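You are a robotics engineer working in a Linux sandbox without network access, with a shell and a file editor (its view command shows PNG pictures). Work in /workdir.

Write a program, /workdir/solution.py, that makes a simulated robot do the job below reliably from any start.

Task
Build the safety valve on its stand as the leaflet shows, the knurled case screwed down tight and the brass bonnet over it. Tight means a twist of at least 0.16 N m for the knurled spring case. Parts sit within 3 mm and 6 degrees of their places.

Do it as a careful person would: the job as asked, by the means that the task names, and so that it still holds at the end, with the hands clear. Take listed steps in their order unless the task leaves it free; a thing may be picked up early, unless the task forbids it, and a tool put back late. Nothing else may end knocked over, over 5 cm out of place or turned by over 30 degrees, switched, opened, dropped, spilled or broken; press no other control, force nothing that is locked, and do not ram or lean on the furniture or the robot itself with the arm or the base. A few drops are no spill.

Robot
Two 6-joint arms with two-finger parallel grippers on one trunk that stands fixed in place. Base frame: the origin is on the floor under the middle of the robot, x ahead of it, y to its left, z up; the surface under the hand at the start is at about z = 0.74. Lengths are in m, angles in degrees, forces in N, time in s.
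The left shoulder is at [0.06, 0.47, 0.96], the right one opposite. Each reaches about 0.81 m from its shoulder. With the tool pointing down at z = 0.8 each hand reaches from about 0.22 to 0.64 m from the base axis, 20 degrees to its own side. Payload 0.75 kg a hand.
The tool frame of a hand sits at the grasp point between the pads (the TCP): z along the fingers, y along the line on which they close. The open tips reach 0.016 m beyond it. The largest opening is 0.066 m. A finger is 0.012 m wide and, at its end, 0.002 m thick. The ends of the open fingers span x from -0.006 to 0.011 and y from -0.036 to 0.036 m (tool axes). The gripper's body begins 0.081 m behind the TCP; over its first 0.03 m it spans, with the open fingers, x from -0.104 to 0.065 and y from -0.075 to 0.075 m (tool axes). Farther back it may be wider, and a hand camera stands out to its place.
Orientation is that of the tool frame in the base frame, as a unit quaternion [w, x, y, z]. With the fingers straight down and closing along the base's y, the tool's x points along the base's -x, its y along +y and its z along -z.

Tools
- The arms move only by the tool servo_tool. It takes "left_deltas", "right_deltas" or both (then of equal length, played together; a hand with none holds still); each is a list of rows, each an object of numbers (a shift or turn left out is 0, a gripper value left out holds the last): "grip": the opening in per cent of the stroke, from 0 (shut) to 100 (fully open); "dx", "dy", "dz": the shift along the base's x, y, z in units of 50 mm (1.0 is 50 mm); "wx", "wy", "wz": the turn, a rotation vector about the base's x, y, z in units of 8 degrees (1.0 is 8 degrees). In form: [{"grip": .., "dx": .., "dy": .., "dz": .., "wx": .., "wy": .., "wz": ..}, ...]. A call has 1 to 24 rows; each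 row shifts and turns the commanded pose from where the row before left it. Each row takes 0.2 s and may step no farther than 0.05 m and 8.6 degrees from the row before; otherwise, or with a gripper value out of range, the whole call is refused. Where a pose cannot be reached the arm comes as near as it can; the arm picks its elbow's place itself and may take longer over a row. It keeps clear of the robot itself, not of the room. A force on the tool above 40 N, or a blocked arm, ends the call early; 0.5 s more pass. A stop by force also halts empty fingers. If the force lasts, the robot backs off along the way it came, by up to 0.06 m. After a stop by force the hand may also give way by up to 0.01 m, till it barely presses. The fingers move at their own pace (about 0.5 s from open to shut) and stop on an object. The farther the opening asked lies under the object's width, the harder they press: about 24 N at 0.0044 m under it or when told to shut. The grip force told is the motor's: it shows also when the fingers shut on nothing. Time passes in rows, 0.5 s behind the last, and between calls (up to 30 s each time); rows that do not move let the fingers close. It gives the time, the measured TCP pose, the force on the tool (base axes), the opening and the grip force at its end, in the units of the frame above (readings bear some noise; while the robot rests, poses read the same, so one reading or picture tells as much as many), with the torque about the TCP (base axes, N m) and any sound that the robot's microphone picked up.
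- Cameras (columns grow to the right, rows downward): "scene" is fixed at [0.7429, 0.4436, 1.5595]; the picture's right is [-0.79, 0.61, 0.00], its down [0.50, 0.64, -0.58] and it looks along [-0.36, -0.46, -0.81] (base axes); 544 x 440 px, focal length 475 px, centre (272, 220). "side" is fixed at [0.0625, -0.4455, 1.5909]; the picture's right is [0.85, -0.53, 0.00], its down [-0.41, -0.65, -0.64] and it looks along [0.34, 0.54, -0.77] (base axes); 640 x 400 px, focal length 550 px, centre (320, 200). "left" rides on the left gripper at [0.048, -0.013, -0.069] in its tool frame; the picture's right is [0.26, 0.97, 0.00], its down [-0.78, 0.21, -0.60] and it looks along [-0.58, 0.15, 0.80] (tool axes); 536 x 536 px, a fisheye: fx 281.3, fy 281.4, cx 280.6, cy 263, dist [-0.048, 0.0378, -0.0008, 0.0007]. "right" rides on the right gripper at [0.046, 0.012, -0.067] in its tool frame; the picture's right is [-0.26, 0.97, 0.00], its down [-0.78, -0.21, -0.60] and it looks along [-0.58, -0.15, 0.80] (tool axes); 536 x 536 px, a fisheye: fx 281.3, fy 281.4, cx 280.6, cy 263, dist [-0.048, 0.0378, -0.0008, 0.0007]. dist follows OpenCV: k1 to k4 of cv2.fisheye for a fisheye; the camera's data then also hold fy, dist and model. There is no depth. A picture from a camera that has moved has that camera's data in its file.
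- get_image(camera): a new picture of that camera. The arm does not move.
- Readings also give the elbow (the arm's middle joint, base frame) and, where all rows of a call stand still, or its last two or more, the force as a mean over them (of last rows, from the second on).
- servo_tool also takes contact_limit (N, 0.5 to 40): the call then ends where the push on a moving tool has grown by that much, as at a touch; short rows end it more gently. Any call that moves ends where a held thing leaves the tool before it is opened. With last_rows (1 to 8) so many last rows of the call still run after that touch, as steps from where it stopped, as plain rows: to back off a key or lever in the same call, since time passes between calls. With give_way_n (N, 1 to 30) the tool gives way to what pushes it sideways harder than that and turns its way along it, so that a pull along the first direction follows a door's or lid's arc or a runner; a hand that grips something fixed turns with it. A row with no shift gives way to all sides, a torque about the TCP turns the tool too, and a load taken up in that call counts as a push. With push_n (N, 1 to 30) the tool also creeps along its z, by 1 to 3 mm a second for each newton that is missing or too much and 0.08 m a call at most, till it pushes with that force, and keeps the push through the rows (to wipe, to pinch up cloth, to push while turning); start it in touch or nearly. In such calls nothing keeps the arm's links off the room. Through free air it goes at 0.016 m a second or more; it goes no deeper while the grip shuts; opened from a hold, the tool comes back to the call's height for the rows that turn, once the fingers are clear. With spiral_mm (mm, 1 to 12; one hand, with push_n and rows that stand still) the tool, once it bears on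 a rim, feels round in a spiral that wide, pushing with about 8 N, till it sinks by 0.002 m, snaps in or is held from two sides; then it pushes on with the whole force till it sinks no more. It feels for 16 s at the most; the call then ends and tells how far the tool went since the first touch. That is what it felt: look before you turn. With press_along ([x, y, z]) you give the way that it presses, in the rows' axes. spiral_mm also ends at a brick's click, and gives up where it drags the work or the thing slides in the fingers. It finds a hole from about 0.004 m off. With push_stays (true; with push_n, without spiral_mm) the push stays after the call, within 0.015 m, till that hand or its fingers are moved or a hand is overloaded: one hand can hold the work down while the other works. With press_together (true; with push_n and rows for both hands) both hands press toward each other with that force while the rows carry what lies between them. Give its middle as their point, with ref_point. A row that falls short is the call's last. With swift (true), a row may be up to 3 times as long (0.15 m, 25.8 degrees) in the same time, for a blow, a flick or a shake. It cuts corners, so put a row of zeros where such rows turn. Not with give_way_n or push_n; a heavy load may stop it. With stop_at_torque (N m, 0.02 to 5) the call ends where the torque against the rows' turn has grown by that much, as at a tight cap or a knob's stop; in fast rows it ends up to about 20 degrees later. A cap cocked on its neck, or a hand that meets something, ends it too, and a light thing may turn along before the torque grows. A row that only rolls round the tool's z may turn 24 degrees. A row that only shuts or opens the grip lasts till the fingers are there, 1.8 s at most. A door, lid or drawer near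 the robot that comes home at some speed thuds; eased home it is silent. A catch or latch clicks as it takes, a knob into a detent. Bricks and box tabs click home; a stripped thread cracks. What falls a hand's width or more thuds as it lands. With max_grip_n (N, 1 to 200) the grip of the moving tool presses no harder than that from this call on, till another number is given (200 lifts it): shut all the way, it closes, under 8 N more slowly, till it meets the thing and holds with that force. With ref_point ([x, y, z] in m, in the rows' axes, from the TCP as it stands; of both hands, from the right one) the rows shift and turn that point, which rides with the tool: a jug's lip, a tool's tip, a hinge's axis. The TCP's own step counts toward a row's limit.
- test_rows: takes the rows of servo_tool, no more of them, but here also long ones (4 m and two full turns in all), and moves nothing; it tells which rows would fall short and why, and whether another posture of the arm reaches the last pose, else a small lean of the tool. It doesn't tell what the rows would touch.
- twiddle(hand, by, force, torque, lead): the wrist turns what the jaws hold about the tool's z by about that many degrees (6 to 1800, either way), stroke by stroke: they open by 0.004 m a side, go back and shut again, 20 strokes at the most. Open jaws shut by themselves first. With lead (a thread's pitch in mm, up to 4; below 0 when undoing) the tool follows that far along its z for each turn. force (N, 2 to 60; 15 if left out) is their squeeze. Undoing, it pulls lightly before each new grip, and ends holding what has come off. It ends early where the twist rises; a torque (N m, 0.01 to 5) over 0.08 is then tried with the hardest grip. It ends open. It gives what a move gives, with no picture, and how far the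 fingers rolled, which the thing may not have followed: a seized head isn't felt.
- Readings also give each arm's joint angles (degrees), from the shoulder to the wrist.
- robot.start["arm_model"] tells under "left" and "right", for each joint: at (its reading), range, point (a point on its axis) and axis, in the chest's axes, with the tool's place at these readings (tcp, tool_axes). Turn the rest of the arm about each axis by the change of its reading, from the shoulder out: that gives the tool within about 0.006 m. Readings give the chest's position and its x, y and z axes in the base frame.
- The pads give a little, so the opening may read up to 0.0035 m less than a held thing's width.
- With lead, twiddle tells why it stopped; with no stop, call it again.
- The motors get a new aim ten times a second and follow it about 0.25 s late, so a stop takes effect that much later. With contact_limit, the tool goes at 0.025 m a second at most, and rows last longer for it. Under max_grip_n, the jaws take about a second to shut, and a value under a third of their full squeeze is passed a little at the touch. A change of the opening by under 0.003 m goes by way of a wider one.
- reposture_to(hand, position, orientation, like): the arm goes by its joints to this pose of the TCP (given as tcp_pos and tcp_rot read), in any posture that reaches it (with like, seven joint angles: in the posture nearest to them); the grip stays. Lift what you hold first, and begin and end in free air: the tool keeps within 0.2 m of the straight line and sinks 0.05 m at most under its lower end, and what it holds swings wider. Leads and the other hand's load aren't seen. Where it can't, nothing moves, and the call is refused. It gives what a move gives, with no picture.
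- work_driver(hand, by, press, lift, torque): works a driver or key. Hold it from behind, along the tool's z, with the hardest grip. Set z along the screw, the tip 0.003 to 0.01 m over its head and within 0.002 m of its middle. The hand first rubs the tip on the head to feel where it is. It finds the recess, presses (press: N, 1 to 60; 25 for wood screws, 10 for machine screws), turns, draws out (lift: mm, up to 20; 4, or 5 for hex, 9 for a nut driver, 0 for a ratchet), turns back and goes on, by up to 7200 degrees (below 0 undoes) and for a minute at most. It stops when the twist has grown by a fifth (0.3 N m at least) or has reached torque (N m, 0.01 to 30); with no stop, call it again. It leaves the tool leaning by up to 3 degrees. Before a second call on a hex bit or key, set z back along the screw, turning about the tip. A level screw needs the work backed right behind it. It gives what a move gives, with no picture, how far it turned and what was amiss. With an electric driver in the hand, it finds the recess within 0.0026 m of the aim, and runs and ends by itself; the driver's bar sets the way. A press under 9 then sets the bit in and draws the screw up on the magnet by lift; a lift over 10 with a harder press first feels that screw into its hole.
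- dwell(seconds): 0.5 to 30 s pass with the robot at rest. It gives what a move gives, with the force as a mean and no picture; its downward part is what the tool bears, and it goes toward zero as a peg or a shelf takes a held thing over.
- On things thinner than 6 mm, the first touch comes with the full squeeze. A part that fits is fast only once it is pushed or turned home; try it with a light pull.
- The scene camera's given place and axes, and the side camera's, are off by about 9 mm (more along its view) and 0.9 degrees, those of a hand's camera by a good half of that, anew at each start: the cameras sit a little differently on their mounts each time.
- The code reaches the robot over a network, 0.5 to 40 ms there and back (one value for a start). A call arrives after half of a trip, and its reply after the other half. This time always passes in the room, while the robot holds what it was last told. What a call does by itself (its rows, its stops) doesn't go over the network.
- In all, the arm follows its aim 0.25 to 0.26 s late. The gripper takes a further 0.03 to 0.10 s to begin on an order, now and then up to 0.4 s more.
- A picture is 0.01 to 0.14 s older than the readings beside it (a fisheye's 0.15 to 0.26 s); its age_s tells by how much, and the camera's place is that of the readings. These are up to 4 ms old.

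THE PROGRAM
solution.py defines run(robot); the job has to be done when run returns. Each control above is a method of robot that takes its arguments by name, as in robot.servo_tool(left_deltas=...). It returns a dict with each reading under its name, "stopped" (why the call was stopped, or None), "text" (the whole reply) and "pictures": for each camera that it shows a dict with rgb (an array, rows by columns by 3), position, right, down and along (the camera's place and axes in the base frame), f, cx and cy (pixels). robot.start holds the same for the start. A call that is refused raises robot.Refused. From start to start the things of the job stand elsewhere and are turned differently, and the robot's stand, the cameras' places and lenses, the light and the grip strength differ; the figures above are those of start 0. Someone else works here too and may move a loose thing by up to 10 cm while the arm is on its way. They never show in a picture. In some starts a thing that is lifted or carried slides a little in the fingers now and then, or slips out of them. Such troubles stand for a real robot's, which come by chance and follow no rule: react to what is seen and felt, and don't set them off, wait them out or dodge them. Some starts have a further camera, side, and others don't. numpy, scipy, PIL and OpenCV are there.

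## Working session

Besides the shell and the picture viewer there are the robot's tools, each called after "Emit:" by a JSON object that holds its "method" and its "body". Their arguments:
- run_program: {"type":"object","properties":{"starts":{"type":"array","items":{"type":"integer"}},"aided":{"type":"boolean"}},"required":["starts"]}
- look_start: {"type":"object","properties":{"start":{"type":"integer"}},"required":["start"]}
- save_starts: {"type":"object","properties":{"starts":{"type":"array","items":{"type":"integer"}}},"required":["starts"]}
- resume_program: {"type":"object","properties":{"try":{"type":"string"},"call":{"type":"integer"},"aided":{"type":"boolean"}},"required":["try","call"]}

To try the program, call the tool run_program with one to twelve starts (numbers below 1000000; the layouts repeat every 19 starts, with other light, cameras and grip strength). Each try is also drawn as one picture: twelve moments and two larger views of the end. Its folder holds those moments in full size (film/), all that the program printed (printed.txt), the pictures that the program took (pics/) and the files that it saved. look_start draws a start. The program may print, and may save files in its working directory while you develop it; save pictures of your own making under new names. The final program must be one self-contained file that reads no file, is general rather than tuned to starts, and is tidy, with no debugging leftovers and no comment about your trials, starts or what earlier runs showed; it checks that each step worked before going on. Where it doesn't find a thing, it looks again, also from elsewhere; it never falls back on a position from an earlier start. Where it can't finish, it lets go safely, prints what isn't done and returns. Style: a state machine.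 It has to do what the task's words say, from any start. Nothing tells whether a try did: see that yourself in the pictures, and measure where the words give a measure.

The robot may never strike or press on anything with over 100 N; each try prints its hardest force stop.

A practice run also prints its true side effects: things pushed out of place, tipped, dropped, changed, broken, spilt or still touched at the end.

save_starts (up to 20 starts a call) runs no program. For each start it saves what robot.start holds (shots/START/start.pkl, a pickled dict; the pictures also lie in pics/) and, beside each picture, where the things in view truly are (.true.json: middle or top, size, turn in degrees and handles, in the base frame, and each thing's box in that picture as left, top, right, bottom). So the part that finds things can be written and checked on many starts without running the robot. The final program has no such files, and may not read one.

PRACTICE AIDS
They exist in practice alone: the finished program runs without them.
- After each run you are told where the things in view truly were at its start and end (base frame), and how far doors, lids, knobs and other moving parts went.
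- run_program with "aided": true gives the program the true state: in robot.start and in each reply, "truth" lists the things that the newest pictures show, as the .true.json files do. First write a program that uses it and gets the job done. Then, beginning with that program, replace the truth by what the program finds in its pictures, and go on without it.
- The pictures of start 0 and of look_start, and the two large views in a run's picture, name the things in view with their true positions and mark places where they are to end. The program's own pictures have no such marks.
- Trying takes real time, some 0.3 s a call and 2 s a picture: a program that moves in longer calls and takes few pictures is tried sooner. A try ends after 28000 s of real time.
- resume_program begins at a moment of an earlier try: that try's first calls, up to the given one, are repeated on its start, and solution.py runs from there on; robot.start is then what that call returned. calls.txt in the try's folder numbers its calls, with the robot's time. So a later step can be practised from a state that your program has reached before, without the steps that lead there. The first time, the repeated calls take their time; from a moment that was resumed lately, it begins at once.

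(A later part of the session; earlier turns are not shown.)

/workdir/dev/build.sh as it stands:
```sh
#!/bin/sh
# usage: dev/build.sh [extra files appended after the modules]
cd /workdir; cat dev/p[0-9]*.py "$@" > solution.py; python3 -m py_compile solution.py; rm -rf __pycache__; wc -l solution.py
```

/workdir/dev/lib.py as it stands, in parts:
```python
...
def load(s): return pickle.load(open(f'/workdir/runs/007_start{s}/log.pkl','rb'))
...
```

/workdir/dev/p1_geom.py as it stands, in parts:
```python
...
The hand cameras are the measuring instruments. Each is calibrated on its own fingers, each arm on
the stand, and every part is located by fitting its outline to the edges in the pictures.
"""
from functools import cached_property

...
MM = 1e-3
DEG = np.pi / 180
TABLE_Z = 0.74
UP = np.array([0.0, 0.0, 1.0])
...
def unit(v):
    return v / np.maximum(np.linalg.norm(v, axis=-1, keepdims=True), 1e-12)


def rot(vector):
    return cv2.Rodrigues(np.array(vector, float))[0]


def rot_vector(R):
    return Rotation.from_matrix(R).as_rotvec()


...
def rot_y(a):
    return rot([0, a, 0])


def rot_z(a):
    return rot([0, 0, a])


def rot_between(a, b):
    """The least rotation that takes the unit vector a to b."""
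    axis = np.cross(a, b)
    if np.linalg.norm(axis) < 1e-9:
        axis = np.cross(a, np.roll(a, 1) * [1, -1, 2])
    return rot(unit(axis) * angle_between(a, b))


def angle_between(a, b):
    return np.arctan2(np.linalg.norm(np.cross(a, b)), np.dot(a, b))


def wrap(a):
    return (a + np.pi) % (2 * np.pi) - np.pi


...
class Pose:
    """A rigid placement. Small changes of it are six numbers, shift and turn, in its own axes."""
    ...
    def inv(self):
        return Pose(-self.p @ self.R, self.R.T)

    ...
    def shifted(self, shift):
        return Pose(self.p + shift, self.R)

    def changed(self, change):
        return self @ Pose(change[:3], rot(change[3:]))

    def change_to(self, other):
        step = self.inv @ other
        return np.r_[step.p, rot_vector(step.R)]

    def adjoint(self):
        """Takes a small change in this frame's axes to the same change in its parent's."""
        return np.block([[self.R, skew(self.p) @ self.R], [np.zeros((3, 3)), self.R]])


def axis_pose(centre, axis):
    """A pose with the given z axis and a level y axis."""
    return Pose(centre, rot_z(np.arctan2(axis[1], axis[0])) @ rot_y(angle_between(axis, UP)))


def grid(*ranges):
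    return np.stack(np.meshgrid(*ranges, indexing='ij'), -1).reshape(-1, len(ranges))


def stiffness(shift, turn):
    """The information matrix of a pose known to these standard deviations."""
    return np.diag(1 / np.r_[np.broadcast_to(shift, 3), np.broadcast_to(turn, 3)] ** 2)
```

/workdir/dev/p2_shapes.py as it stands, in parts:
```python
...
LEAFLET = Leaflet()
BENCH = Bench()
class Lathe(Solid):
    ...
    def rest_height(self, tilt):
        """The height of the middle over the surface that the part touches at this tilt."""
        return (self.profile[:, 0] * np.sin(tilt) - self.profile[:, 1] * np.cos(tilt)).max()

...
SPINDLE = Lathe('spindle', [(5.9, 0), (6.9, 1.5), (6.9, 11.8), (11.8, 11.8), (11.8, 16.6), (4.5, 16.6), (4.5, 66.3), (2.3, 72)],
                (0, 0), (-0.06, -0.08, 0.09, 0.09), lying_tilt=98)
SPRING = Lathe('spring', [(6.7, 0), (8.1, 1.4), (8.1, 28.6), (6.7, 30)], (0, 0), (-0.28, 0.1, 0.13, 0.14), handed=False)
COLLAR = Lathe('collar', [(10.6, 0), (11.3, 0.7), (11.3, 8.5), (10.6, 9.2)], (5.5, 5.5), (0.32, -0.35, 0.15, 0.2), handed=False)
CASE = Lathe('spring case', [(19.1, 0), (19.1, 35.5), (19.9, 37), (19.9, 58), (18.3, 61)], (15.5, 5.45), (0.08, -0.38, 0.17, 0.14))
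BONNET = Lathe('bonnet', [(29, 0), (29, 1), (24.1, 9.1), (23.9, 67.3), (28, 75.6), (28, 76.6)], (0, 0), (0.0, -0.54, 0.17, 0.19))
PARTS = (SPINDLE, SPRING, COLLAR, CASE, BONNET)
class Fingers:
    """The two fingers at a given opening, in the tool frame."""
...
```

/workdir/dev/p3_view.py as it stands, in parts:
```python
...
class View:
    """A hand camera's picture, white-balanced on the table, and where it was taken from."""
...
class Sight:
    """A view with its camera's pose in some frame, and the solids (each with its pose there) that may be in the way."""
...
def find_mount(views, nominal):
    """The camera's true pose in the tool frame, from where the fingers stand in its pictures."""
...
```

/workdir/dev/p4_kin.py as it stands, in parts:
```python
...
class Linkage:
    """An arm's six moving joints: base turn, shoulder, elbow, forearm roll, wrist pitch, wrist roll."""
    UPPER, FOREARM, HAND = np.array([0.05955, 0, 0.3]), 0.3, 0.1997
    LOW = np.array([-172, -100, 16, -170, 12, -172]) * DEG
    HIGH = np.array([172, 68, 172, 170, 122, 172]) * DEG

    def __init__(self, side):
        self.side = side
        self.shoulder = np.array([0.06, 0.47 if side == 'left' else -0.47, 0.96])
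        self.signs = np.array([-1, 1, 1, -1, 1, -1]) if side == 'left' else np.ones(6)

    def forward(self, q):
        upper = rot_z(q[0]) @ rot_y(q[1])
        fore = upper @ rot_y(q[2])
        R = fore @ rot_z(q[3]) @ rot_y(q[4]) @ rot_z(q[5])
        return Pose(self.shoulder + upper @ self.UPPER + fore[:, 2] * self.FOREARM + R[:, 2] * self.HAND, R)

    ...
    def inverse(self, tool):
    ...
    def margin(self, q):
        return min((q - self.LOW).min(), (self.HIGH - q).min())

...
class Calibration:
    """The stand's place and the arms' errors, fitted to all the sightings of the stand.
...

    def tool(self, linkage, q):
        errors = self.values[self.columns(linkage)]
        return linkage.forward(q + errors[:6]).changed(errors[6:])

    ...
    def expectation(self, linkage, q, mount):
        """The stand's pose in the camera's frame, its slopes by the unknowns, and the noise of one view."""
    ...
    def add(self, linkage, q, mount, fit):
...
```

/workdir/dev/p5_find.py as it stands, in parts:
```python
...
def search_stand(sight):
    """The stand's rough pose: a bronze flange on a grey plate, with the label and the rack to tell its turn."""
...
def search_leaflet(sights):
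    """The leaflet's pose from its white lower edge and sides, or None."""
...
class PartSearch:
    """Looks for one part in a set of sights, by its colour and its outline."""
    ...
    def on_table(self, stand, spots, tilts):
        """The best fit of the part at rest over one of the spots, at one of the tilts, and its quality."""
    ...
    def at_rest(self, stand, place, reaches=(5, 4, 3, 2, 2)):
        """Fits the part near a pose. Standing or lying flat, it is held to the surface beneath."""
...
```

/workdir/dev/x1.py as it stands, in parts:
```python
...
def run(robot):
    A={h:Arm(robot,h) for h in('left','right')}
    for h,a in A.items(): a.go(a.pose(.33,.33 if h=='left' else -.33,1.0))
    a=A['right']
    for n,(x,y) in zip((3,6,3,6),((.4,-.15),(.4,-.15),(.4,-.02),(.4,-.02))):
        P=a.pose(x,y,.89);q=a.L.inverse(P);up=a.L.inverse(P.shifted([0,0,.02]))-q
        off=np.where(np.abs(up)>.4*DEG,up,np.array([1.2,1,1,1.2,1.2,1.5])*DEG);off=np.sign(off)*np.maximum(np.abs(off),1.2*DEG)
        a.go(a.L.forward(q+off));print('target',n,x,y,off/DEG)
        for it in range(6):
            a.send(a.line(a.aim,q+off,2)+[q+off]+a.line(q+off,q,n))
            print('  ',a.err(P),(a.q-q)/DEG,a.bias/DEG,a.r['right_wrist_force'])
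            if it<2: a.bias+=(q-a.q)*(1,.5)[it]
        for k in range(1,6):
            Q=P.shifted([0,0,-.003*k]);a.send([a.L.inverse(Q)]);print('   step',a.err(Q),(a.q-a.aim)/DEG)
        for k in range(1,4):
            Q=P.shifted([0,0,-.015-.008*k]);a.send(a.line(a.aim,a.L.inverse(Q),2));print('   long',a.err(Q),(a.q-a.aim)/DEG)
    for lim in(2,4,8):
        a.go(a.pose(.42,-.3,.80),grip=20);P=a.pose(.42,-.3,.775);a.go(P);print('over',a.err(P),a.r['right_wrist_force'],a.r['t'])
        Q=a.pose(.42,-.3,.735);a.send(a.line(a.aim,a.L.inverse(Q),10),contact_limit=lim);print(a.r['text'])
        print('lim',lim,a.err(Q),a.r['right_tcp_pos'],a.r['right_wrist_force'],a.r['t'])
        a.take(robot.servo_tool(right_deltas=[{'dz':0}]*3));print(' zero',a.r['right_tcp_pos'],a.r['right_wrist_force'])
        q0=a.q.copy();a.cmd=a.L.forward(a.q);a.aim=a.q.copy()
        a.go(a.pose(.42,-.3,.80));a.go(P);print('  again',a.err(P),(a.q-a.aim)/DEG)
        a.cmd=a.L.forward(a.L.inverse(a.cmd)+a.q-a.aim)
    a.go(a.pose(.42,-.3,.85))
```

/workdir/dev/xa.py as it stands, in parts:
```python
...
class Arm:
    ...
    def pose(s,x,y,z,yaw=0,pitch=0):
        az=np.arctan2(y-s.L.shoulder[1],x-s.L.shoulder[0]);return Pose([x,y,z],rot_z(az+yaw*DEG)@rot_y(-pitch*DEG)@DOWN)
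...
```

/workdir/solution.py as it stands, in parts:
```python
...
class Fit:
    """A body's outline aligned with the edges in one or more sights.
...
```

```bash
cd /workdir; cat > dev/p6_arm.py <<'E'


# ---------------------------------------------------------------- moving an arm

class Mishap(Exception):
    """A step did not go as it should."""


class Arm:
    """Moves one hand to true poses. Joint friction is led against, and what is left is taken out by the readings."""
    STROKE = 0.066
    PLAY = np.array([0.33, 0.75, 0.35, 0.12, 0.15, 0.3]) * DEG
    SAG = np.array([0, 0, -0.6, 0, 0, 0]) * DEG

    def __init__(self, robot, side, calibration):
        self.robot, self.side, self.calibration, self.linkage = robot, side, calibration, Linkage(side)
        self.mount, self.trim = None, Pose()
        self.note(robot.start)
        self.forget_command()

    def note(self, reply):
        self.reply, self.q, self.opening = reply, self.linkage.joints(reply), reply[self.side + '_gripper_width']
        return reply

    def forget_command(self):
        """After a call that the robot has steered or cut short, its command lies about where the hand is."""
        self.aim = self.led = self.q
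        self.command = self.linkage.forward(self.q)
        self.way, self.offset, self.nudge = np.zeros(6), np.zeros(6), np.zeros(3)

    @property
    def tool(self):
        return self.trim @ self.calibration.tool(self.linkage, self.q)

    def joints(self, tool):
        return self.calibration.joints(self.linkage, self.trim.inv @ tool)

    def rows_to(self, q):
        goal = self.linkage.forward(q)
        lever = goal.axis * Linkage.HAND
        goal = Pose(goal.p + self.offset[:3] + np.cross(self.nudge, lever), rot(self.offset[3:] + self.nudge) @ goal.R)
        led = q + wrap(self.linkage.inverse(goal) - q)
        self.way = np.clip(self.way + (led - self.led) / (0.1 * DEG), -1, 1)
        command = self.linkage.forward(led + self.way * self.PLAY + self.SAG)
        step = np.r_[(command.p - self.command.p) / 0.05, rot_vector(command.R @ self.command.R.T) / (8 * DEG)]
        self.aim, self.led, self.command = q, led, command
        count = int(max(np.linalg.norm(step[:3]), np.linalg.norm(step[3:])) / 0.95) + 1
        return [dict(zip(('dx', 'dy', 'dz', 'wx', 'wy', 'wz'), map(float, step / count)))] * count

    def follow(self, path, **options):
        """Runs through a list of joint aims. Returns why the robot stopped early, or None."""
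        self.way = self.way / 2
        rows = [row for q in path for row in self.rows_to(q)]
        for first in range(0, len(rows), 24):
            stopped = self.note(self.robot.servo_tool(**{self.side + '_deltas': rows[first:first + 24]}, **options))['stopped']
            if stopped:
                self.forget_command()
                return stopped
        return None

    def line(self, target, pace):
        """Joint aims on the straight way to a true pose, about pace apart."""
        start, end = self.linkage.forward(self.aim), self.linkage.forward(self.joints(target))
        turn = rot_vector(end.R @ start.R.T)
        count = int(max(np.linalg.norm(end.p - start.p), 0.2 * np.linalg.norm(turn)) / pace) + 1
        return [self.linkage.inverse(Pose(start.p + (end.p - start.p) * share, rot(turn * share) @ start.R))
                for share in np.arange(1, count + 1) / count]

    def sweep(self, start, end):
        """Joint aims from one posture to another, slow at both ends."""
        span = max(np.abs((end - start) / [4, 4, 5, 6, 6, 7]).max() / DEG, 1)
        shares = np.arange(1, int(span) + 3) / (int(span) + 2)
        return [start + (end - start) * (0.6 * share + 0.2 * (1 - np.cos(np.pi * share))) for share in shares]

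    def travel(self, path):
        """A move through free air, from which the arm's standing error is learnt."""
        self.nudge = np.zeros(3)
        stopped = self.follow(path)
        if stopped:
            raise Mishap(f'the {self.side} arm was stopped: {stopped}')
        goal, here = self.linkage.forward(self.aim), self.linkage.forward(self.q)
        miss = np.r_[goal.p - here.p, rot_vector(goal.R @ here.R.T)]
        if np.linalg.norm(miss[:3]) > 0.04:
            self.forget_command()
            raise Mishap(f'the {self.side} arm fell short of its aim')
        self.offset = self.offset + 0.7 * miss

    def correct(self, target, point):
        """Takes the miss of a point that rides with the tool into the next move. Small misses are left to the wrist."""
        miss, lever = target(point) - self.tool(point), self.tool(point) - self.tool(-Linkage.HAND * UP)
        if np.linalg.norm(miss[:2]) > 2.5 * MM:
            self.offset[:3] += 0.8 * miss
        else:
            turn = np.cross(UP, miss) / lever[2] * 0.9
            self.nudge = self.nudge + turn
            self.offset[2] += 0.7 * (miss - np.cross(turn, lever))[2]
        return miss

    def lower(self, target, point, heights, steer=True):
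        """Comes straight down toward the target by these stops above it. Returns how high above it the point stands."""
        for height in heights:
            stop = target.shifted(height * UP)
            stopped = self.follow(self.line(stop, 5 * MM), contact_limit=14)
            if stopped or (self.tool(point) - stop(point))[2] > 5 * MM:
                break
            if steer:
                self.correct(stop, point)
        return (self.tool(point) - target(point))[2]

    def centre(self, target, point, within=0.6 * MM):
        """Brings the point over its target. Returns whether it got near enough."""
        for _ in range(6):
            if np.linalg.norm((target(point) - self.tool(point))[:2]) < within:
                return True
            height = self.offset[2]
            if self.follow([self.joints(target)]):
                return False
            self.correct(target, point)
            self.offset[2] = height
        return np.linalg.norm((target(point) - self.tool(point))[:2]) < 3 * within

    def grip(self, opening):
        share = float(np.clip(100 * opening / self.STROKE, 0, 100))
        self.note(self.robot.servo_tool(**{self.side + '_deltas': [{'grip': share}]}))

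    def picture(self):
        self.note(self.robot.dwell(seconds=0.5))
        return View(self.robot.get_image(camera=self.side)['pictures'][self.side], self.opening)
E
cat > dev/p7_plan.py <<'E'


# ---------------------------------------------------------------- what is known about the table

class Scene:
    """The stand, the leaflet and the parts, as they were last seen."""
    SEATS = {SPINDLE: 24, SPRING: 41, COLLAR: 71, CASE: 23.3, BONNET: 23.3}

    def __init__(self):
        self.calibration, self.leaflet, self.places = Calibration(), None, {}

    @property
    def stand(self):
        return self.calibration.stand

    def seat(self, part):
        return self.stand @ Pose(UP * (self.SEATS[part] * MM + part.height / 2))

    def parts(self, without=None):
        return [(part, place) for part, place in self.places.items() if part is not without]

    def distance(self, points, without=None):
        """How far each point is from the table and everything on it."""
        solids = [(BENCH, self.stand)] + self.parts(without) + [(LEAFLET, self.leaflet)] * (self.leaflet is not None)
        return np.min([points[..., 2] - TABLE_Z] + [solid.distance(place.inv(points)) for solid, place in solids], 0)


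# ---------------------------------------------------------------- planning grasps

def hand_points(opening):
    """Points on the hand at this opening (tool frame), and the room that each should be given."""
    rows = []
    for back in (0, 4, 9, 15, 22, 30, 40, 50, 60, 72, 86):
        taper = min(back, 70)
        rows += [(x, side * (opening / MM / 2 + y), 16 - back, min(1 + back / 12, 5)) for side in (-1, 1)
                 for x in np.linspace(-2.4 - 0.365 * taper, 7.4 + 0.27 * taper, 3 + back // 25)
                 for y in (0.1 * taper, 2.2 + 0.435 * taper)]
    across = np.linspace(-1, 1, 5)
    rows += [(x, y, z, 6) for x in (-22, 0, 22) for y in np.linspace(-76, 76, 11) for z in (-73, -96)]
    rows += [(x, 28 * y, z, 5) for x, z in ((38, -76), (53, -69), (65, -78), (56, -91)) for y in across]
    rows += [(x, 31 * y, z, 6) for x, z in ((-40, -115), (-62, -116), (-83, -106), (-104, -95), (-118, -116), (-95, -127)) for y in across]
    rows += [(0, 0, z, 45) for z in (-130, -165, -200)]
    rows = np.array(rows) * MM
    return rows[:, :3], rows[:, 3]


class Grasp:
    """A way to take a part: the arm, the tool's pose, the part's pose in the tool frame and the opening to come with."""
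    STATIONS = {SPINDLE: 43, SPRING: 20, COLLAR: 4.6, CASE: 46, BONNET: 56}

    def __init__(self, arm, part, tool, hold, opening):
        self.arm, self.part, self.tool, self.hold, self.opening = arm, part, tool, hold, opening

    @classmethod
    def width(cls, part):
        return 2 * np.interp(cls.STATIONS[part] * MM - part.height / 2, *part.profile.T[::-1])

    @classmethod
    def nominal_hold(cls, part, slant):
        """The part between the pads, its axis slanted against the fingers about the line on which they close."""
        pad = np.array([0 if part is CASE else 2.5, 0, 10]) * MM
        return Pose(pad, rot_y(np.pi - slant)) @ Pose(UP * (part.height / 2 - cls.STATIONS[part] * MM))


class Planner:
    """Chooses poses for the hands that are within reach and clear of everything on the table."""
    OVER_ALL = TABLE_Z + 0.112
    SPINS = np.arange(-180, 180, 15) * DEG

    def __init__(self, scene, arms):
        self.scene, self.arms = scene, arms

    @staticmethod
    def lift(tool, load=()):
        """How far the tool must rise for the hand and its load to pass over everything."""
        lowest = min([tool(hand_points(0.03)[0])[:, 2].min()]
                     + [(tool @ hold).p[2] - part.rest_height(angle_between((tool @ hold).axis, UP)) for part, hold in load])
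        return max(Planner.OVER_ALL - lowest, 0)

    @staticmethod
    def strain(arm, tool, lift=0.0):
        """How awkward a pose, and the one that much above it, is for the arm. Infinite where it can't be reached."""
        cost = 0
        for q in (arm.joints(tool), arm.joints(tool.shifted(lift * UP))):
            if arm.linkage.margin(q) < 0:
                return np.inf
            cost += (max(0, 62 * DEG - q[2]) / (28 * DEG)) ** 2 + (max(0, 30 * DEG - q[4]) / (20 * DEG)) ** 2 \
                + 0.04 * q[5] ** 2 + 0.15 * q[3] ** 2
        return cost

    def crowding(self, tool, opening, lift, without=None):
        """How tight it is for the hand on its way down to a pose. Infinite where it would touch something."""
        points, room = hand_points(opening)
        heights = np.r_[0, 0.006, np.arange(0.015, lift + 0.015, 0.015)]
        points = tool(points) + heights[:, None, None] * UP
        gaps = self.scene.distance(points, without) - room
        if gaps.min() < 0:
            return np.inf
        return 0.8 * max(0, 1 - gaps[points[..., 2] > TABLE_Z + 0.008].min() / 0.006)

    def grasps(self, part, place, slants):
        """All the ways to take the part where it is, with their costs, not yet checked for room."""
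        floor = place.p[2] - part.rest_height(angle_between(place.axis, UP))
        tips = hand_points(Grasp.width(part))[0][:24]
        found = []
        for axis in [place.axis] if part.handed else [place.axis, -place.axis]:
            for slant, spin in grid(np.array(slants) * DEG, self.SPINS):
                tool = axis_pose(place.p, axis) @ Pose(R=rot_z(spin)) @ Grasp.nominal_hold(part, slant).inv
                lean, rise = angle_between(tool.axis, -UP), max(0, floor + 1.3 * MM - tool(tips)[:, 2].min())
                if lean > 57 * DEG or abs(tool.R[2, 1]) > 0.12 or rise > 5 * MM:
                    continue
                tool = tool.shifted(rise * UP)
                hold = tool.inv @ axis_pose(place.p, axis)
                lift = self.lift(tool, [(part, hold)])
                found += [(self.strain(arm, tool, lift) + (lean / (30 * DEG)) ** 2, Grasp(arm, part, tool, hold, None))
                          for arm in self.arms]
        return sorted((pair for pair in found if np.isfinite(pair[0])), key=lambda pair: pair[0])

    def make_room(self, grasp):
        """Chooses the opening to come with. Returns the cost of the tightness."""
        lift = self.lift(grasp.tool, [(grasp.part, grasp.hold)])
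        for penalty, gap in enumerate(np.array([9, 6, 4, 2.5]) * MM):
            grasp.opening = min(Grasp.width(grasp.part) + 2 * gap, Arm.STROKE)
            cost = self.crowding(grasp.tool, grasp.opening, lift, grasp.part)
            if np.isfinite(cost):
                return cost + 0.1 * penalty ** 2
        return np.inf

    def setting(self, arm, part, hold, goal):
        """The best tool pose that brings the held part to the goal, and its cost."""
        options = []
        for spin in self.SPINS:
            tool = goal @ Pose(R=rot_z(spin)) @ axis_pose(hold.p, hold.axis).inv
            lean = angle_between(tool.axis, -UP)
            if lean < 60 * DEG and abs(tool.R[2, 1]) < 0.2:
                lift = self.lift(tool, [(part, hold)])
                options.append((self.strain(arm, tool, lift) + (lean / (26 * DEG)) ** 2, lift, tool))
        best = np.inf, None
        for cost, lift, tool in sorted(options, key=lambda option: option[0]):
            if cost >= best[0]:
                break
            cost += self.crowding(tool, min(Grasp.width(part) + 0.014, Arm.STROKE), lift, part)
            best = min(best, (cost, tool), key=lambda option: option[0])
        return best

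    def transfer(self, part, place, goal, slants):
        """The best grasp by which the part can be brought from its place to the goal, and its cost."""
        best, settings = (np.inf, None), {}
        for cost, grasp in self.grasps(part, place, slants):
            if cost >= best[0]:
                break
            key = grasp.arm.side, tuple(np.round(grasp.hold.axis, 2))
            if key not in settings:
                settings[key] = self.setting(grasp.arm, part, grasp.hold, goal)[0]
            if cost + settings[key] < best[0]:
                best = min(best, (cost + settings[key] + self.make_room(grasp), grasp), key=lambda option: option[0])
        return best

    def viewpoint(self, arm, target, distance, turn=0, lean=0):
        """A pose from which the hand's camera sees the target under the fingers, or None."""
        azimuth = np.arctan2(*(target - arm.linkage.shoulder)[1::-1])
        points, room = hand_points(Arm.STROKE)
        for more in (0, 8, 16, 24, 32, 40):
            R = rot_z(azimuth) @ rot_y(np.pi - (lean + more) * DEG) @ rot_z(turn * DEG)
            tool = Pose(target - distance * R[:, 2], R)
            tool = tool.shifted(self.lift(tool) * UP)
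            if self.strain(arm, tool) < 1 and (self.scene.distance(tool(points)) - room).min() > 0.005:
                return tool
        return None

    def path(self, arm, target, load=()):
        """Joint aims to a pose: straight up, over everything, and straight down."""
        here = arm.calibration.tool(arm.linkage, arm.aim)
        points, room = hand_points(Arm.STROKE)
        for extra in (0, 0.02, 0.05):
            start, end = (arm.joints(tool.shifted((self.lift(tool, load) + extra) * UP)) for tool in (here, target))
            for pull in (0, 0.04, 0.08, 0.14):
                middle = arm.calibration.tool(arm.linkage, (start + end) / 2)
                middle = arm.joints(middle.shifted([-pull, 0, self.lift(middle, load)]))
                sweep = arm.sweep(start, end) if pull == 0 else arm.sweep(start, middle) + arm.sweep(middle, end)
                tools = [arm.calibration.tool(arm.linkage, q) for q in sweep]
                if all(self.lift(tool, load) < 0.005 and (self.scene.distance(tool(points)) - room).min() > 0 for tool in tools):
                    rise = self.lift(here, load) + extra
                    up = arm.line(here.shifted(rise * UP), 0.018) if rise > 0.003 else []
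                    return up + sweep + (arm.sweep(end, arm.joints(target)) if extra else [])
        raise Mishap('there is no free way for the hand')
E
python3 - <<'E'
s=open('/workdir/dev/p4_kin.py').read()
s=s.replace("LOW = np.array([-172, -100, 16, -170, 12, -172]) * DEG","LOW = np.array([-170, -100, 30, -160, 14, -168]) * DEG").replace("HIGH = np.array([172, 68, 172, 170, 122, 172]) * DEG","HIGH = np.array([170, 67, 165, 160, 120, 168]) * DEG")
open('/workdir/dev/p4_kin.py','w').write(s)
s=open('/workdir/dev/p7_plan.py').read()
s=s.replace("def hand_points(opening):","@cache\ndef hand_points(opening):")
open('/workdir/dev/p7_plan.py','w').write(s)
s=open('/workdir/dev/p1_geom.py').read()
s=s.replace("import cached_property","import cache, cached_property")
open('/workdir/dev/p1_geom.py','w').write(s)
E
cat > dev/p8_job.py <<'E'


# ---------------------------------------------------------------- the job

class Job:
    """A state machine: each state is a method that does one step, checks it and returns the next state."""
    SLANTS = (0, -10, 10, -20, 20, -30, 30, -40, 40, -45, 45, -50, 50, -55)
    ENTRIES = {SPINDLE: 36, SPRING: 96, COLLAR: 96, CASE: 96, BONNET: 96}
    PATIENCE = 25

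    def __init__(self, robot):
        self.robot, self.scene = robot, Scene()
        self.arms = [Arm(robot, side, self.scene.calibration) for side in ('right', 'left')]
        self.planner = Planner(self.scene, self.arms)
        self.arm, self.load, self.sights = None, [], []
        self.built, self.tight, self.mishaps = [], False, 0
        self.part = self.grasp = self.goal = None

    def run(self):
        state = self.survey
        while state:
            try:
                state = state()
            except (Mishap, self.robot.Refused) as mishap:
                print(f'{state.__name__}: {mishap}')
                self.mishaps += 1
                state = None if state == self.give_up else self.recover if self.mishaps < self.PATIENCE else self.give_up

    # ---- moving and looking

    def park(self, arm):
        outward = np.sign(arm.linkage.shoulder[1])
        arm.travel(self.planner.path(arm, Pose([0.3, 0.45 * outward, 1.0], rot_y(np.pi))))

    def go(self, arm, tool):
        """Brings a hand to a pose above everything, the other one being out of the way."""
        if self.arm not in (None, arm):
            self.park(self.arm)
        self.arm, arm.trim = arm, Pose()
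        arm.travel(self.planner.path(arm, tool, self.load))

    def register(self, arm, view):
        """Fits the stand in a view and improves the calibration by it. Returns whether that worked."""
        calibration, arm.trim = self.scene.calibration, Pose()
        camera = arm.tool @ arm.mount
        in_hand = [(solid, arm.tool @ place) for solid, place in [(view.fingers, Pose())] + self.load]
        start, reaches = None, (6, 4, 3, 2, 2)
        if not calibration.knows(arm.linkage):
            rough = search_stand(Sight(view, camera, in_hand))
            start, reaches = camera.inv @ rough, (12, 10, 8, 6, 4, 3, 2, 2)
            if not calibration.sightings:
                calibration.values[:3] = *rough.p[:2], rot_vector(rough.R)[2]
        sight = Sight(view, Pose(), [(solid, camera.inv @ place) for solid, place in in_hand + self.scene.parts()])
        expected, slopes, noise = calibration.expectation(arm.linkage, arm.q, arm.mount)
        fit = Fit(BENCH, [sight], expected, np.linalg.inv(slopes @ calibration.covariance @ slopes.T + noise), reaches, start)
        if fit.support < 0.45 or fit.count < (180 if start else 50):
            return False
        calibration.add(arm.linkage, arm.q, arm.mount, fit)
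        expected, _, noise = calibration.expectation(arm.linkage, arm.q, arm.mount)
        seen = expected.changed(np.linalg.solve(fit.info + np.linalg.inv(noise), fit.info @ expected.change_to(fit.place)))
        arm.trim = self.scene.stand @ seen.inv @ arm.mount.inv @ arm.tool.inv
        return True

    def look(self):
        self.view = self.arm.picture()
        self.register(self.arm, self.view)
        return self.view, self.arm.tool, self.arm.mount

    def sight(self, shot, part=None):
        """A shot as a sight of one part, with the fingers and all other things as what may hide it."""
        view, tool, mount = shot
        return Sight(view, tool @ mount, [(view.fingers, tool), (BENCH, self.scene.stand)] + self.scene.parts(part))

    def look_at(self, target, distance, turn=0, lean=0):
        """Takes a shot of a place with whichever hand suits it. Returns a list of it, empty where none can."""
        options = [(arm, self.planner.viewpoint(arm, target, distance, turn, lean)) for arm in self.arms]
        options = [(angle_between(tool.axis, -UP) + 0.3 * (arm is not self.arm), arm, tool) for arm, tool in options if tool]
        if not options:
            return []
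        self.go(*min(options, key=lambda option: option[0])[1:])
        return [self.look()]

    def search(self, part, shots, near=None, reach=0.15):
        """Looks for a loose part in these shots and notes its place. Returns whether it is there."""
        spots = grid(np.arange(0.16, 0.68, 0.003), np.arange(-0.52, 0.48, 0.003), [TABLE_Z])
        if near is not None:
            spots = spots[np.linalg.norm((spots - near)[:, :2], axis=1) < reach]
        if self.scene.leaflet:
            spots = spots[LEAFLET.distance(self.scene.leaflet.inv(spots)) > 0]
        self.scene.places.pop(part, None)
        if not shots or not len(spots):
            return False
        search = PartSearch(part, [self.sight(shot, part) for shot in shots])
        fit, quality = search.on_table(self.scene.stand, spots, (0, part.lying_tilt))
        if quality < 0.75:
            others = (25, 48, 70) + (115, 180) * part.handed
            fit, quality = max((fit, quality), search.on_table(self.scene.stand, spots, others), key=lambda pair: pair[1])
        print('search', part.name, round(quality, 2), fit and (fit.count, fit.place.p, fit.place.axis))
        if quality > search.GOOD:
            self.scene.places[part] = fit.place
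        return quality > search.GOOD

    # ---- states

    def survey(self):
        """Calibrates each camera on its fingers and each arm on the stand, and finds the leaflet and the parts."""
        for arm in self.arms:
            view = View(self.robot.start['pictures'][arm.side], arm.opening)
            nominal = arm.tool.inv @ view.camera
            arm.mount = find_mount([view], nominal)
            self.register(arm, view)
        for arm in self.arms[::-1]:
            self.park(arm)
        taken = []
        for arm in self.arms:
            outward = np.sign(arm.linkage.shoulder[1])
            for shift, distance, turn, lean in (((-0.03, 0.05), 0.2, -40, 0), ((-0.02, 0), 0.13, 20, 0), ((0, 0), 0.15, -10, 28),
                                                ((-0.04, 0.02), 0.13, -85, 5), ((0.02, 0.2), 0.2, 0, 5)):
                tool = self.planner.viewpoint(arm, self.scene.stand.p + [shift[0], shift[1] * outward, 0], distance, -turn * outward, lean)
                if tool:
                    self.go(arm, tool)
                    taken.append((self.look()[0], arm, arm.q))
        shots = [(view, self.scene.calibration.tool(arm.linkage, q), arm.mount) for view, arm, q in taken]
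        self.scene.leaflet = search_leaflet([self.sight(shot) for shot in shots])
        for part in PARTS[::-1]:
            self.search(part, shots)
        return self.choose

    def choose(self):
        if CASE in self.built and not self.tight:
            return self.tighten
        if len(self.built) == len(PARTS):
            return self.finish
        self.part = PARTS[len(self.built)]
        return self.plan if self.part in self.scene.places else self.locate

    def locate(self):
        raise Mishap('lost')

    def plan(self):
        self.goal = self.scene.seat(self.part)
        cost, self.grasp = self.planner.transfer(self.part, self.scene.places[self.part], self.goal, self.SLANTS)
        if not self.grasp:
            raise Mishap('no grasp')
        print('plan', self.part.name, self.grasp.arm.side, round(cost, 2), self.grasp.hold.axis, self.grasp.opening, self.grasp.arm.joints(self.grasp.tool) / DEG)
        return self.approach

    def refit(self, shots):
        """Measures the present part anew where it should be, and shifts the grasp with it."""
        old = self.scene.places[self.part]
        search = PartSearch(self.part, [self.sight(shot, self.part) for shot in shots])
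        fit = search.at_rest(self.scene.stand, old, (8, 6, 4, 3, 2, 2))
        print('refit', round(search.quality(fit), 2), fit.count, (fit.place.p - old.p) * 1e3, angle_between(old.axis, fit.place.axis) / DEG)
        if search.quality(fit) < search.GOOD:
            del self.scene.places[self.part]
            raise Mishap(f'the {self.part.name} is not where it was')
        self.scene.places[self.part] = fit.place
        self.grasp.tool = Pose(fit.place.p, rot_between(old.axis, fit.place.axis)) @ Pose(-old.p) @ self.grasp.tool

    def approach(self):
        """Comes over the part, looks again, and lowers the open fingers round it."""
        arm, grasp = self.grasp.arm, self.grasp
        lift = self.planner.lift(grasp.tool)
        self.go(arm, grasp.tool.shifted(lift * UP))
        self.refit([self.look()])
        arm.grip(grasp.opening)
        over = max(0, self.scene.places[self.part].p[2] + self.part.rest_height(np.pi - angle_between(self.scene.places[self.part].axis, UP)) - grasp.tool(UP * Fingers.TIP_Z)[2]) + 0.012
        arm.lower(grasp.tool, UP * 0.01, [h for h in (over + 0.025, over) if h < lift])
        self.refit([self.look()])
        arm.centre(grasp.tool.shifted(over * UP), UP * 0.01, 1.0 * MM)
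        short = arm.lower(grasp.tool, UP * 0.01, (0.006, 0))
        print('short', short * 1e3, (arm.tool.p - grasp.tool.p) * 1e3)
        if short > 3 * MM:
            raise Mishap('the fingers met something on their way down')
        arm.centre(grasp.tool, UP * 0.01)
        return self.take

    def take(self):
        arm, part = self.arm, self.part
        hold = arm.tool.inv @ self.grasp.tool @ self.grasp.hold
        print('hold', hold.p * 1e3, hold.axis)
        arm.grip(0)
        print('width', arm.opening, Grasp.width(part))
        del self.scene.places[part]
        self.load = [(part, axis_pose(hold.p * [1, 0, 1], unit(hold.axis * [1, 0, 1])))]
        return self.carry

    def measure_hold(self):
        (part, hold), (view, _, mount) = self.load[0], self.look()
        search = PartSearch(part, [Sight(view, mount, [(view.fingers, Pose())])])
        to_tool = Pose(R=hold.R).adjoint()
        prior = to_tool.T @ stiffness(np.array([2, 0.4, 2]) * MM, np.array([0.7, 4, 0.7]) * DEG) @ to_tool
        fit = Fit(part, search.sights, hold, prior)
        print('measure_hold', round(search.quality(fit), 2), fit.count, round(fit.support, 2), (fit.place.p - hold.p) * 1e3, (fit.place.axis - hold.axis) / DEG)
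        self.load = [(part, fit.place)]

    def carry(self):
        arm, (part, hold) = self.arm, self.load[0]
        self.target = self.planner.setting(arm, part, hold, self.goal)[1]
        self.go(arm, self.target.shifted(self.planner.lift(self.target, self.load) * UP))
        self.measure_hold()
        return self.insert

    def insert(self):
        arm, (part, hold) = self.arm, self.load[0]
        self.goal = self.scene.seat(part)
        R = rot_between(self.target.R @ hold.axis, UP) @ self.target.R
        target, foot = Pose(self.goal.p - R @ hold.p, R), hold(-UP * part.height / 2)
        entry = (self.ENTRIES[part] - Scene.SEATS[part]) * MM
        arm.lower(target, foot, [entry + h for h in (0.03, 0.009, 0.004) if entry + h < self.planner.lift(target, self.load) - 0.003])
        ok = arm.centre(target.shifted((entry + 0.004) * UP), foot)
        print('centred', ok, (arm.tool(foot) - target(foot)) * 1e3, arm.nudge / DEG)
        for h in np.arange(entry - 0.008, 0.004, -0.014):
            short = arm.lower(target, foot, [h], h > 0.016)
            print('  down', round(h * 1e3), (arm.tool(foot) - target(foot)) * 1e3, arm.reply[arm.side + '_wrist_force'])
            if short > h + 0.004:
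                break
        else:
            short = arm.lower(target, foot, [-0.003], False)
        print('  seated', (arm.tool(foot) - target(foot)) * 1e3, arm.reply[arm.side + '_wrist_force'], arm.reply['stopped'])
        self.scene.places[part] = self.goal.shifted(short * UP)
        arm.grip(Grasp.width(part) + 0.018)
        self.load = []
        return self.inspect

    def inspect(self):
        part = self.part
        self.arm.travel(self.arm.line(self.arm.tool.shifted(self.planner.lift(self.arm.tool) * UP), 0.012))
        self.arm.grip(Arm.STROKE)
        seat = self.scene.seat(part)
        shots = self.look_at(seat.p, 0.09, 0, 22)
        search = PartSearch(part, [self.sight(shot, part) for shot in shots])
        fit = Fit(part, search.sights, self.scene.places[part], stiffness(np.array([0.7, 0.7, 4]) * MM, 2 * DEG))
        print('inspect', part.name, round(search.quality(fit), 2), fit.count, round(fit.support, 2), (fit.place.p - seat.p) * 1e3, fit.place.axis / DEG)
        self.scene.places[part] = fit.place
        if part not in self.built:
            self.built.append(part)
        return self.choose

    def tighten(self):
        place = self.scene.places[CASE]
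        place = Pose([*self.scene.stand.p[:2], place.p[2]])
        cost, grasp = self.planner.grasps(CASE, place, (0,))[0]
        arm = grasp.arm
        self.go(arm, grasp.tool.shifted(self.planner.lift(grasp.tool) * UP))
        self.look()
        arm.grip(0.056)
        arm.lower(grasp.tool, UP * 0.01, (0.02, 0.006, 0))
        arm.centre(grasp.tool, UP * 0.01)
        for _ in range(6):
            reply = arm.note(self.robot.twiddle(hand=arm.side, by=360, force=15, torque=0.25, lead=1.5))
            print(reply['text'].split('chest axes')[1], arm.tool.p - grasp.tool.p, arm.opening, reply['stopped'])
            if reply['stopped']:
                break
        arm.forget_command()
        arm.grip(0.06)
        self.tight = True
        return self.inspect

    def recover(self):
        return self.give_up

    def give_up(self):
        print('not done:', ', '.join(part.name for part in PARTS if part not in self.built))

    def finish(self):
        self.park(self.arm)


def run(robot):
    Job(robot).run()
E
python3 - <<'E'
s=open('/workdir/dev/p4_kin.py').read()
s=s.replace('''    def tool(self, linkage, q):''','''    def knows(self, linkage):
        return any(sighting[0] is linkage for sighting in self.sightings)

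    def tool(self, linkage, q):''')
open('/workdir/dev/p4_kin.py','w').write(s)
E
cat > dev/dbg.py <<'E'


import pickle as _pk, time as _tm
np.set_printoptions(precision=3, suppress=True, linewidth=170)
_run = run
class _Rec:
    def __init__(s, robot):
        s._r, s.start, s.Refused, s.log = robot, robot.start, robot.Refused, []
    def __getattr__(s, name):
        f = getattr(s._r, name)
        def call(**kw):
            r = f(**kw); s.log.append((name, kw, r))
            if r.get('stopped'): print('   [stopped', len(s.log), r['stopped'], ']')
            if name == 'get_image': print('   [pic', sum(n == 'get_image' for n, _, _ in s.log), 'call', len(s.log), ']')
            return r
        return call
def run(robot):
    rec = _Rec(robot); t = _tm.process_time()
    try:
        _run(rec)
    finally:
        print('cpu', _tm.process_time() - t)
        _pk.dump((dict(robot.start), rec.log), open('log.pkl', 'wb'))
E
dev/build.sh dev/dbg.py
```

```text
1366 solution.py
```

Emit:
{"method": "run_program", "body": {"starts": [0], "aided": true}}

```text
start 0: the program ran to its end; ended at 122 s after 73 calls; force stops 0; side effects: none; picture: runs/010_start0/film.png
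truly, at the start (base frame, m): valve spindle middle [0.304, 0.101, 0.776], turned 124.0 degrees; valve spring middle [0.43, -0.001, 0.755], turned 18.0 degrees; spring collar middle [0.372, -0.002, 0.744], turned -132.0 degrees; brass bonnet middle [0.536, -0.124, 0.778], turned -58.0 degrees; knurled spring case middle [0.316, -0.146, 0.77], turned 35.0 degrees
truly, at the end (base frame, m): valve spindle middle [0.455, 0.075, 0.8], turned 145.0 degrees; valve spring middle [0.376, -0.035, 0.755], turned 17.0 degrees; spring collar middle [0.372, -0.002, 0.744], turned -132.0 degrees; brass bonnet middle [0.536, -0.124, 0.778], turned -58.0 degrees; knurled spring case middle [0.316, -0.146, 0.77], turned 35.0 degrees; safety valve leaflet middle [0.816, 0.033, 0.873], turned -95.0 degrees; steam whistle middle [0.625, -0.565, 0.754], turned -82.0 degrees; card box left front ear middle [0.541, -0.713, 0.741], turned to 0.0 degrees (shut 90.0, open 0.0)
truly, parts that move: card box left front ear turns from 90 (shut) to 0 (open) degrees: 0 at the start, 0 to 0 on the way, 0 at the end
   [pic 1 call 5 ]
   [pic 2 call 8 ]
   [pic 3 call 11 ]
   [pic 4 call 14 ]
   [pic 5 call 17 ]
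   [pic 6 call 21 ]
   [pic 7 call 24 ]
   [pic 8 call 27 ]
   [pic 9 call 30 ]
   [pic 10 call 33 ]
search bonnet 0.84 (749, array([ 0.524, -0.126,  0.778]), array([-0.002,  0.001,  1.   ]))
search spring case 0.94 (216, array([ 0.304, -0.146,  0.77 ]), array([-0.001,  0.   ,  1.   ]))
search collar 0.86 (583, array([ 0.361, -0.003,  0.744]), array([-0.,  0.,  1.]))
search spring 0.87 (483, array([ 0.419, -0.002,  0.755]), array([-0.001, -0.   ,  1.   ]))
search spindle 0.81 (416, array([0.294, 0.101, 0.776]), array([-0.001, -0.   ,  1.   ]))
plan spindle left 0.26 [-0.174 -0.    -0.985] 0.027000000000000003 [-56.696  27.398 106.721  -2.7    33.61    8.064]
   [pic 11 call 36 ]
refit 0.9 75 [-0.449 -0.289  0.036] 0.030326766406785208
   [pic 12 call 41 ]
refit 0.91 80 [-0.17   0.113 -0.02 ] 0.03342325409773283
short -1.0715255895333842 [-0.76   1.146 -1.071]
hold [ 3.675 -0.056 16.127] [-0.18   0.    -0.984]
width 0.0079 0.009000000000000001
   [pic 13 call 49 ]
measure_hold 0.9 42 0.9 [ 0.93  -0.119  1.586] [-0.992  0.247  0.191]
centred True [-0.98   0.129 14.75 ] [ 0.278 -0.119  0.   ]
  seated [ 0.191 -0.244  1.197] [-0.5, 0.2, 3.9] None
   [pic 14 call 65 ]
inspect spindle 0.82 83 0.82 [ 0.165 -0.175  0.685] [-0.366  0.061 57.295]
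plan spring left 0.75 [-0.174 -0.    -0.985] 0.0342 [-50.962  56.811  54.16   -5.417  57.557  25.886]
   [pic 15 call 68 ]
refit 0.93 58 [ 0.114 -0.184  0.25 ] 0.05373661472760876
   [pic 16 call 73 ]
refit 0.0 58 [ 1.343 -0.631 -0.02 ] 0.01731697192400238
approach: the spring is not where it was
not done: spring, collar, spring case, bonnet
cpu 22.746710386
```

```bash
cd /workdir; ls; wc -l dev/*; ls runs
```

```text
dev
pics
runs
shots
solution.py
start0
tmp
   51 dev/base0.py
    3 dev/build.sh
   23 dev/dbg.py
   45 dev/ds.py
   60 dev/fing.py
   15 dev/ld.py
   19 dev/lib.py
  112 dev/p1_geom.py
  232 dev/p2_shapes.py
  181 dev/p3_view.py
   98 dev/p4_kin.py
  134 dev/p5_find.py
  128 dev/p6_arm.py
  187 dev/p7_plan.py
  271 dev/p8_job.py
   11 dev/plot.py
   38 dev/vis0.py
   50 dev/x1.py
   38 dev/x2.py
   25 dev/xa.py
 1721 total
002_start12
003_start0
004_start0
004_start1
005_start0
006_start0
007_start12
007_start16
007_start2
007_start6
008_start2
009_start2
010_start0
```

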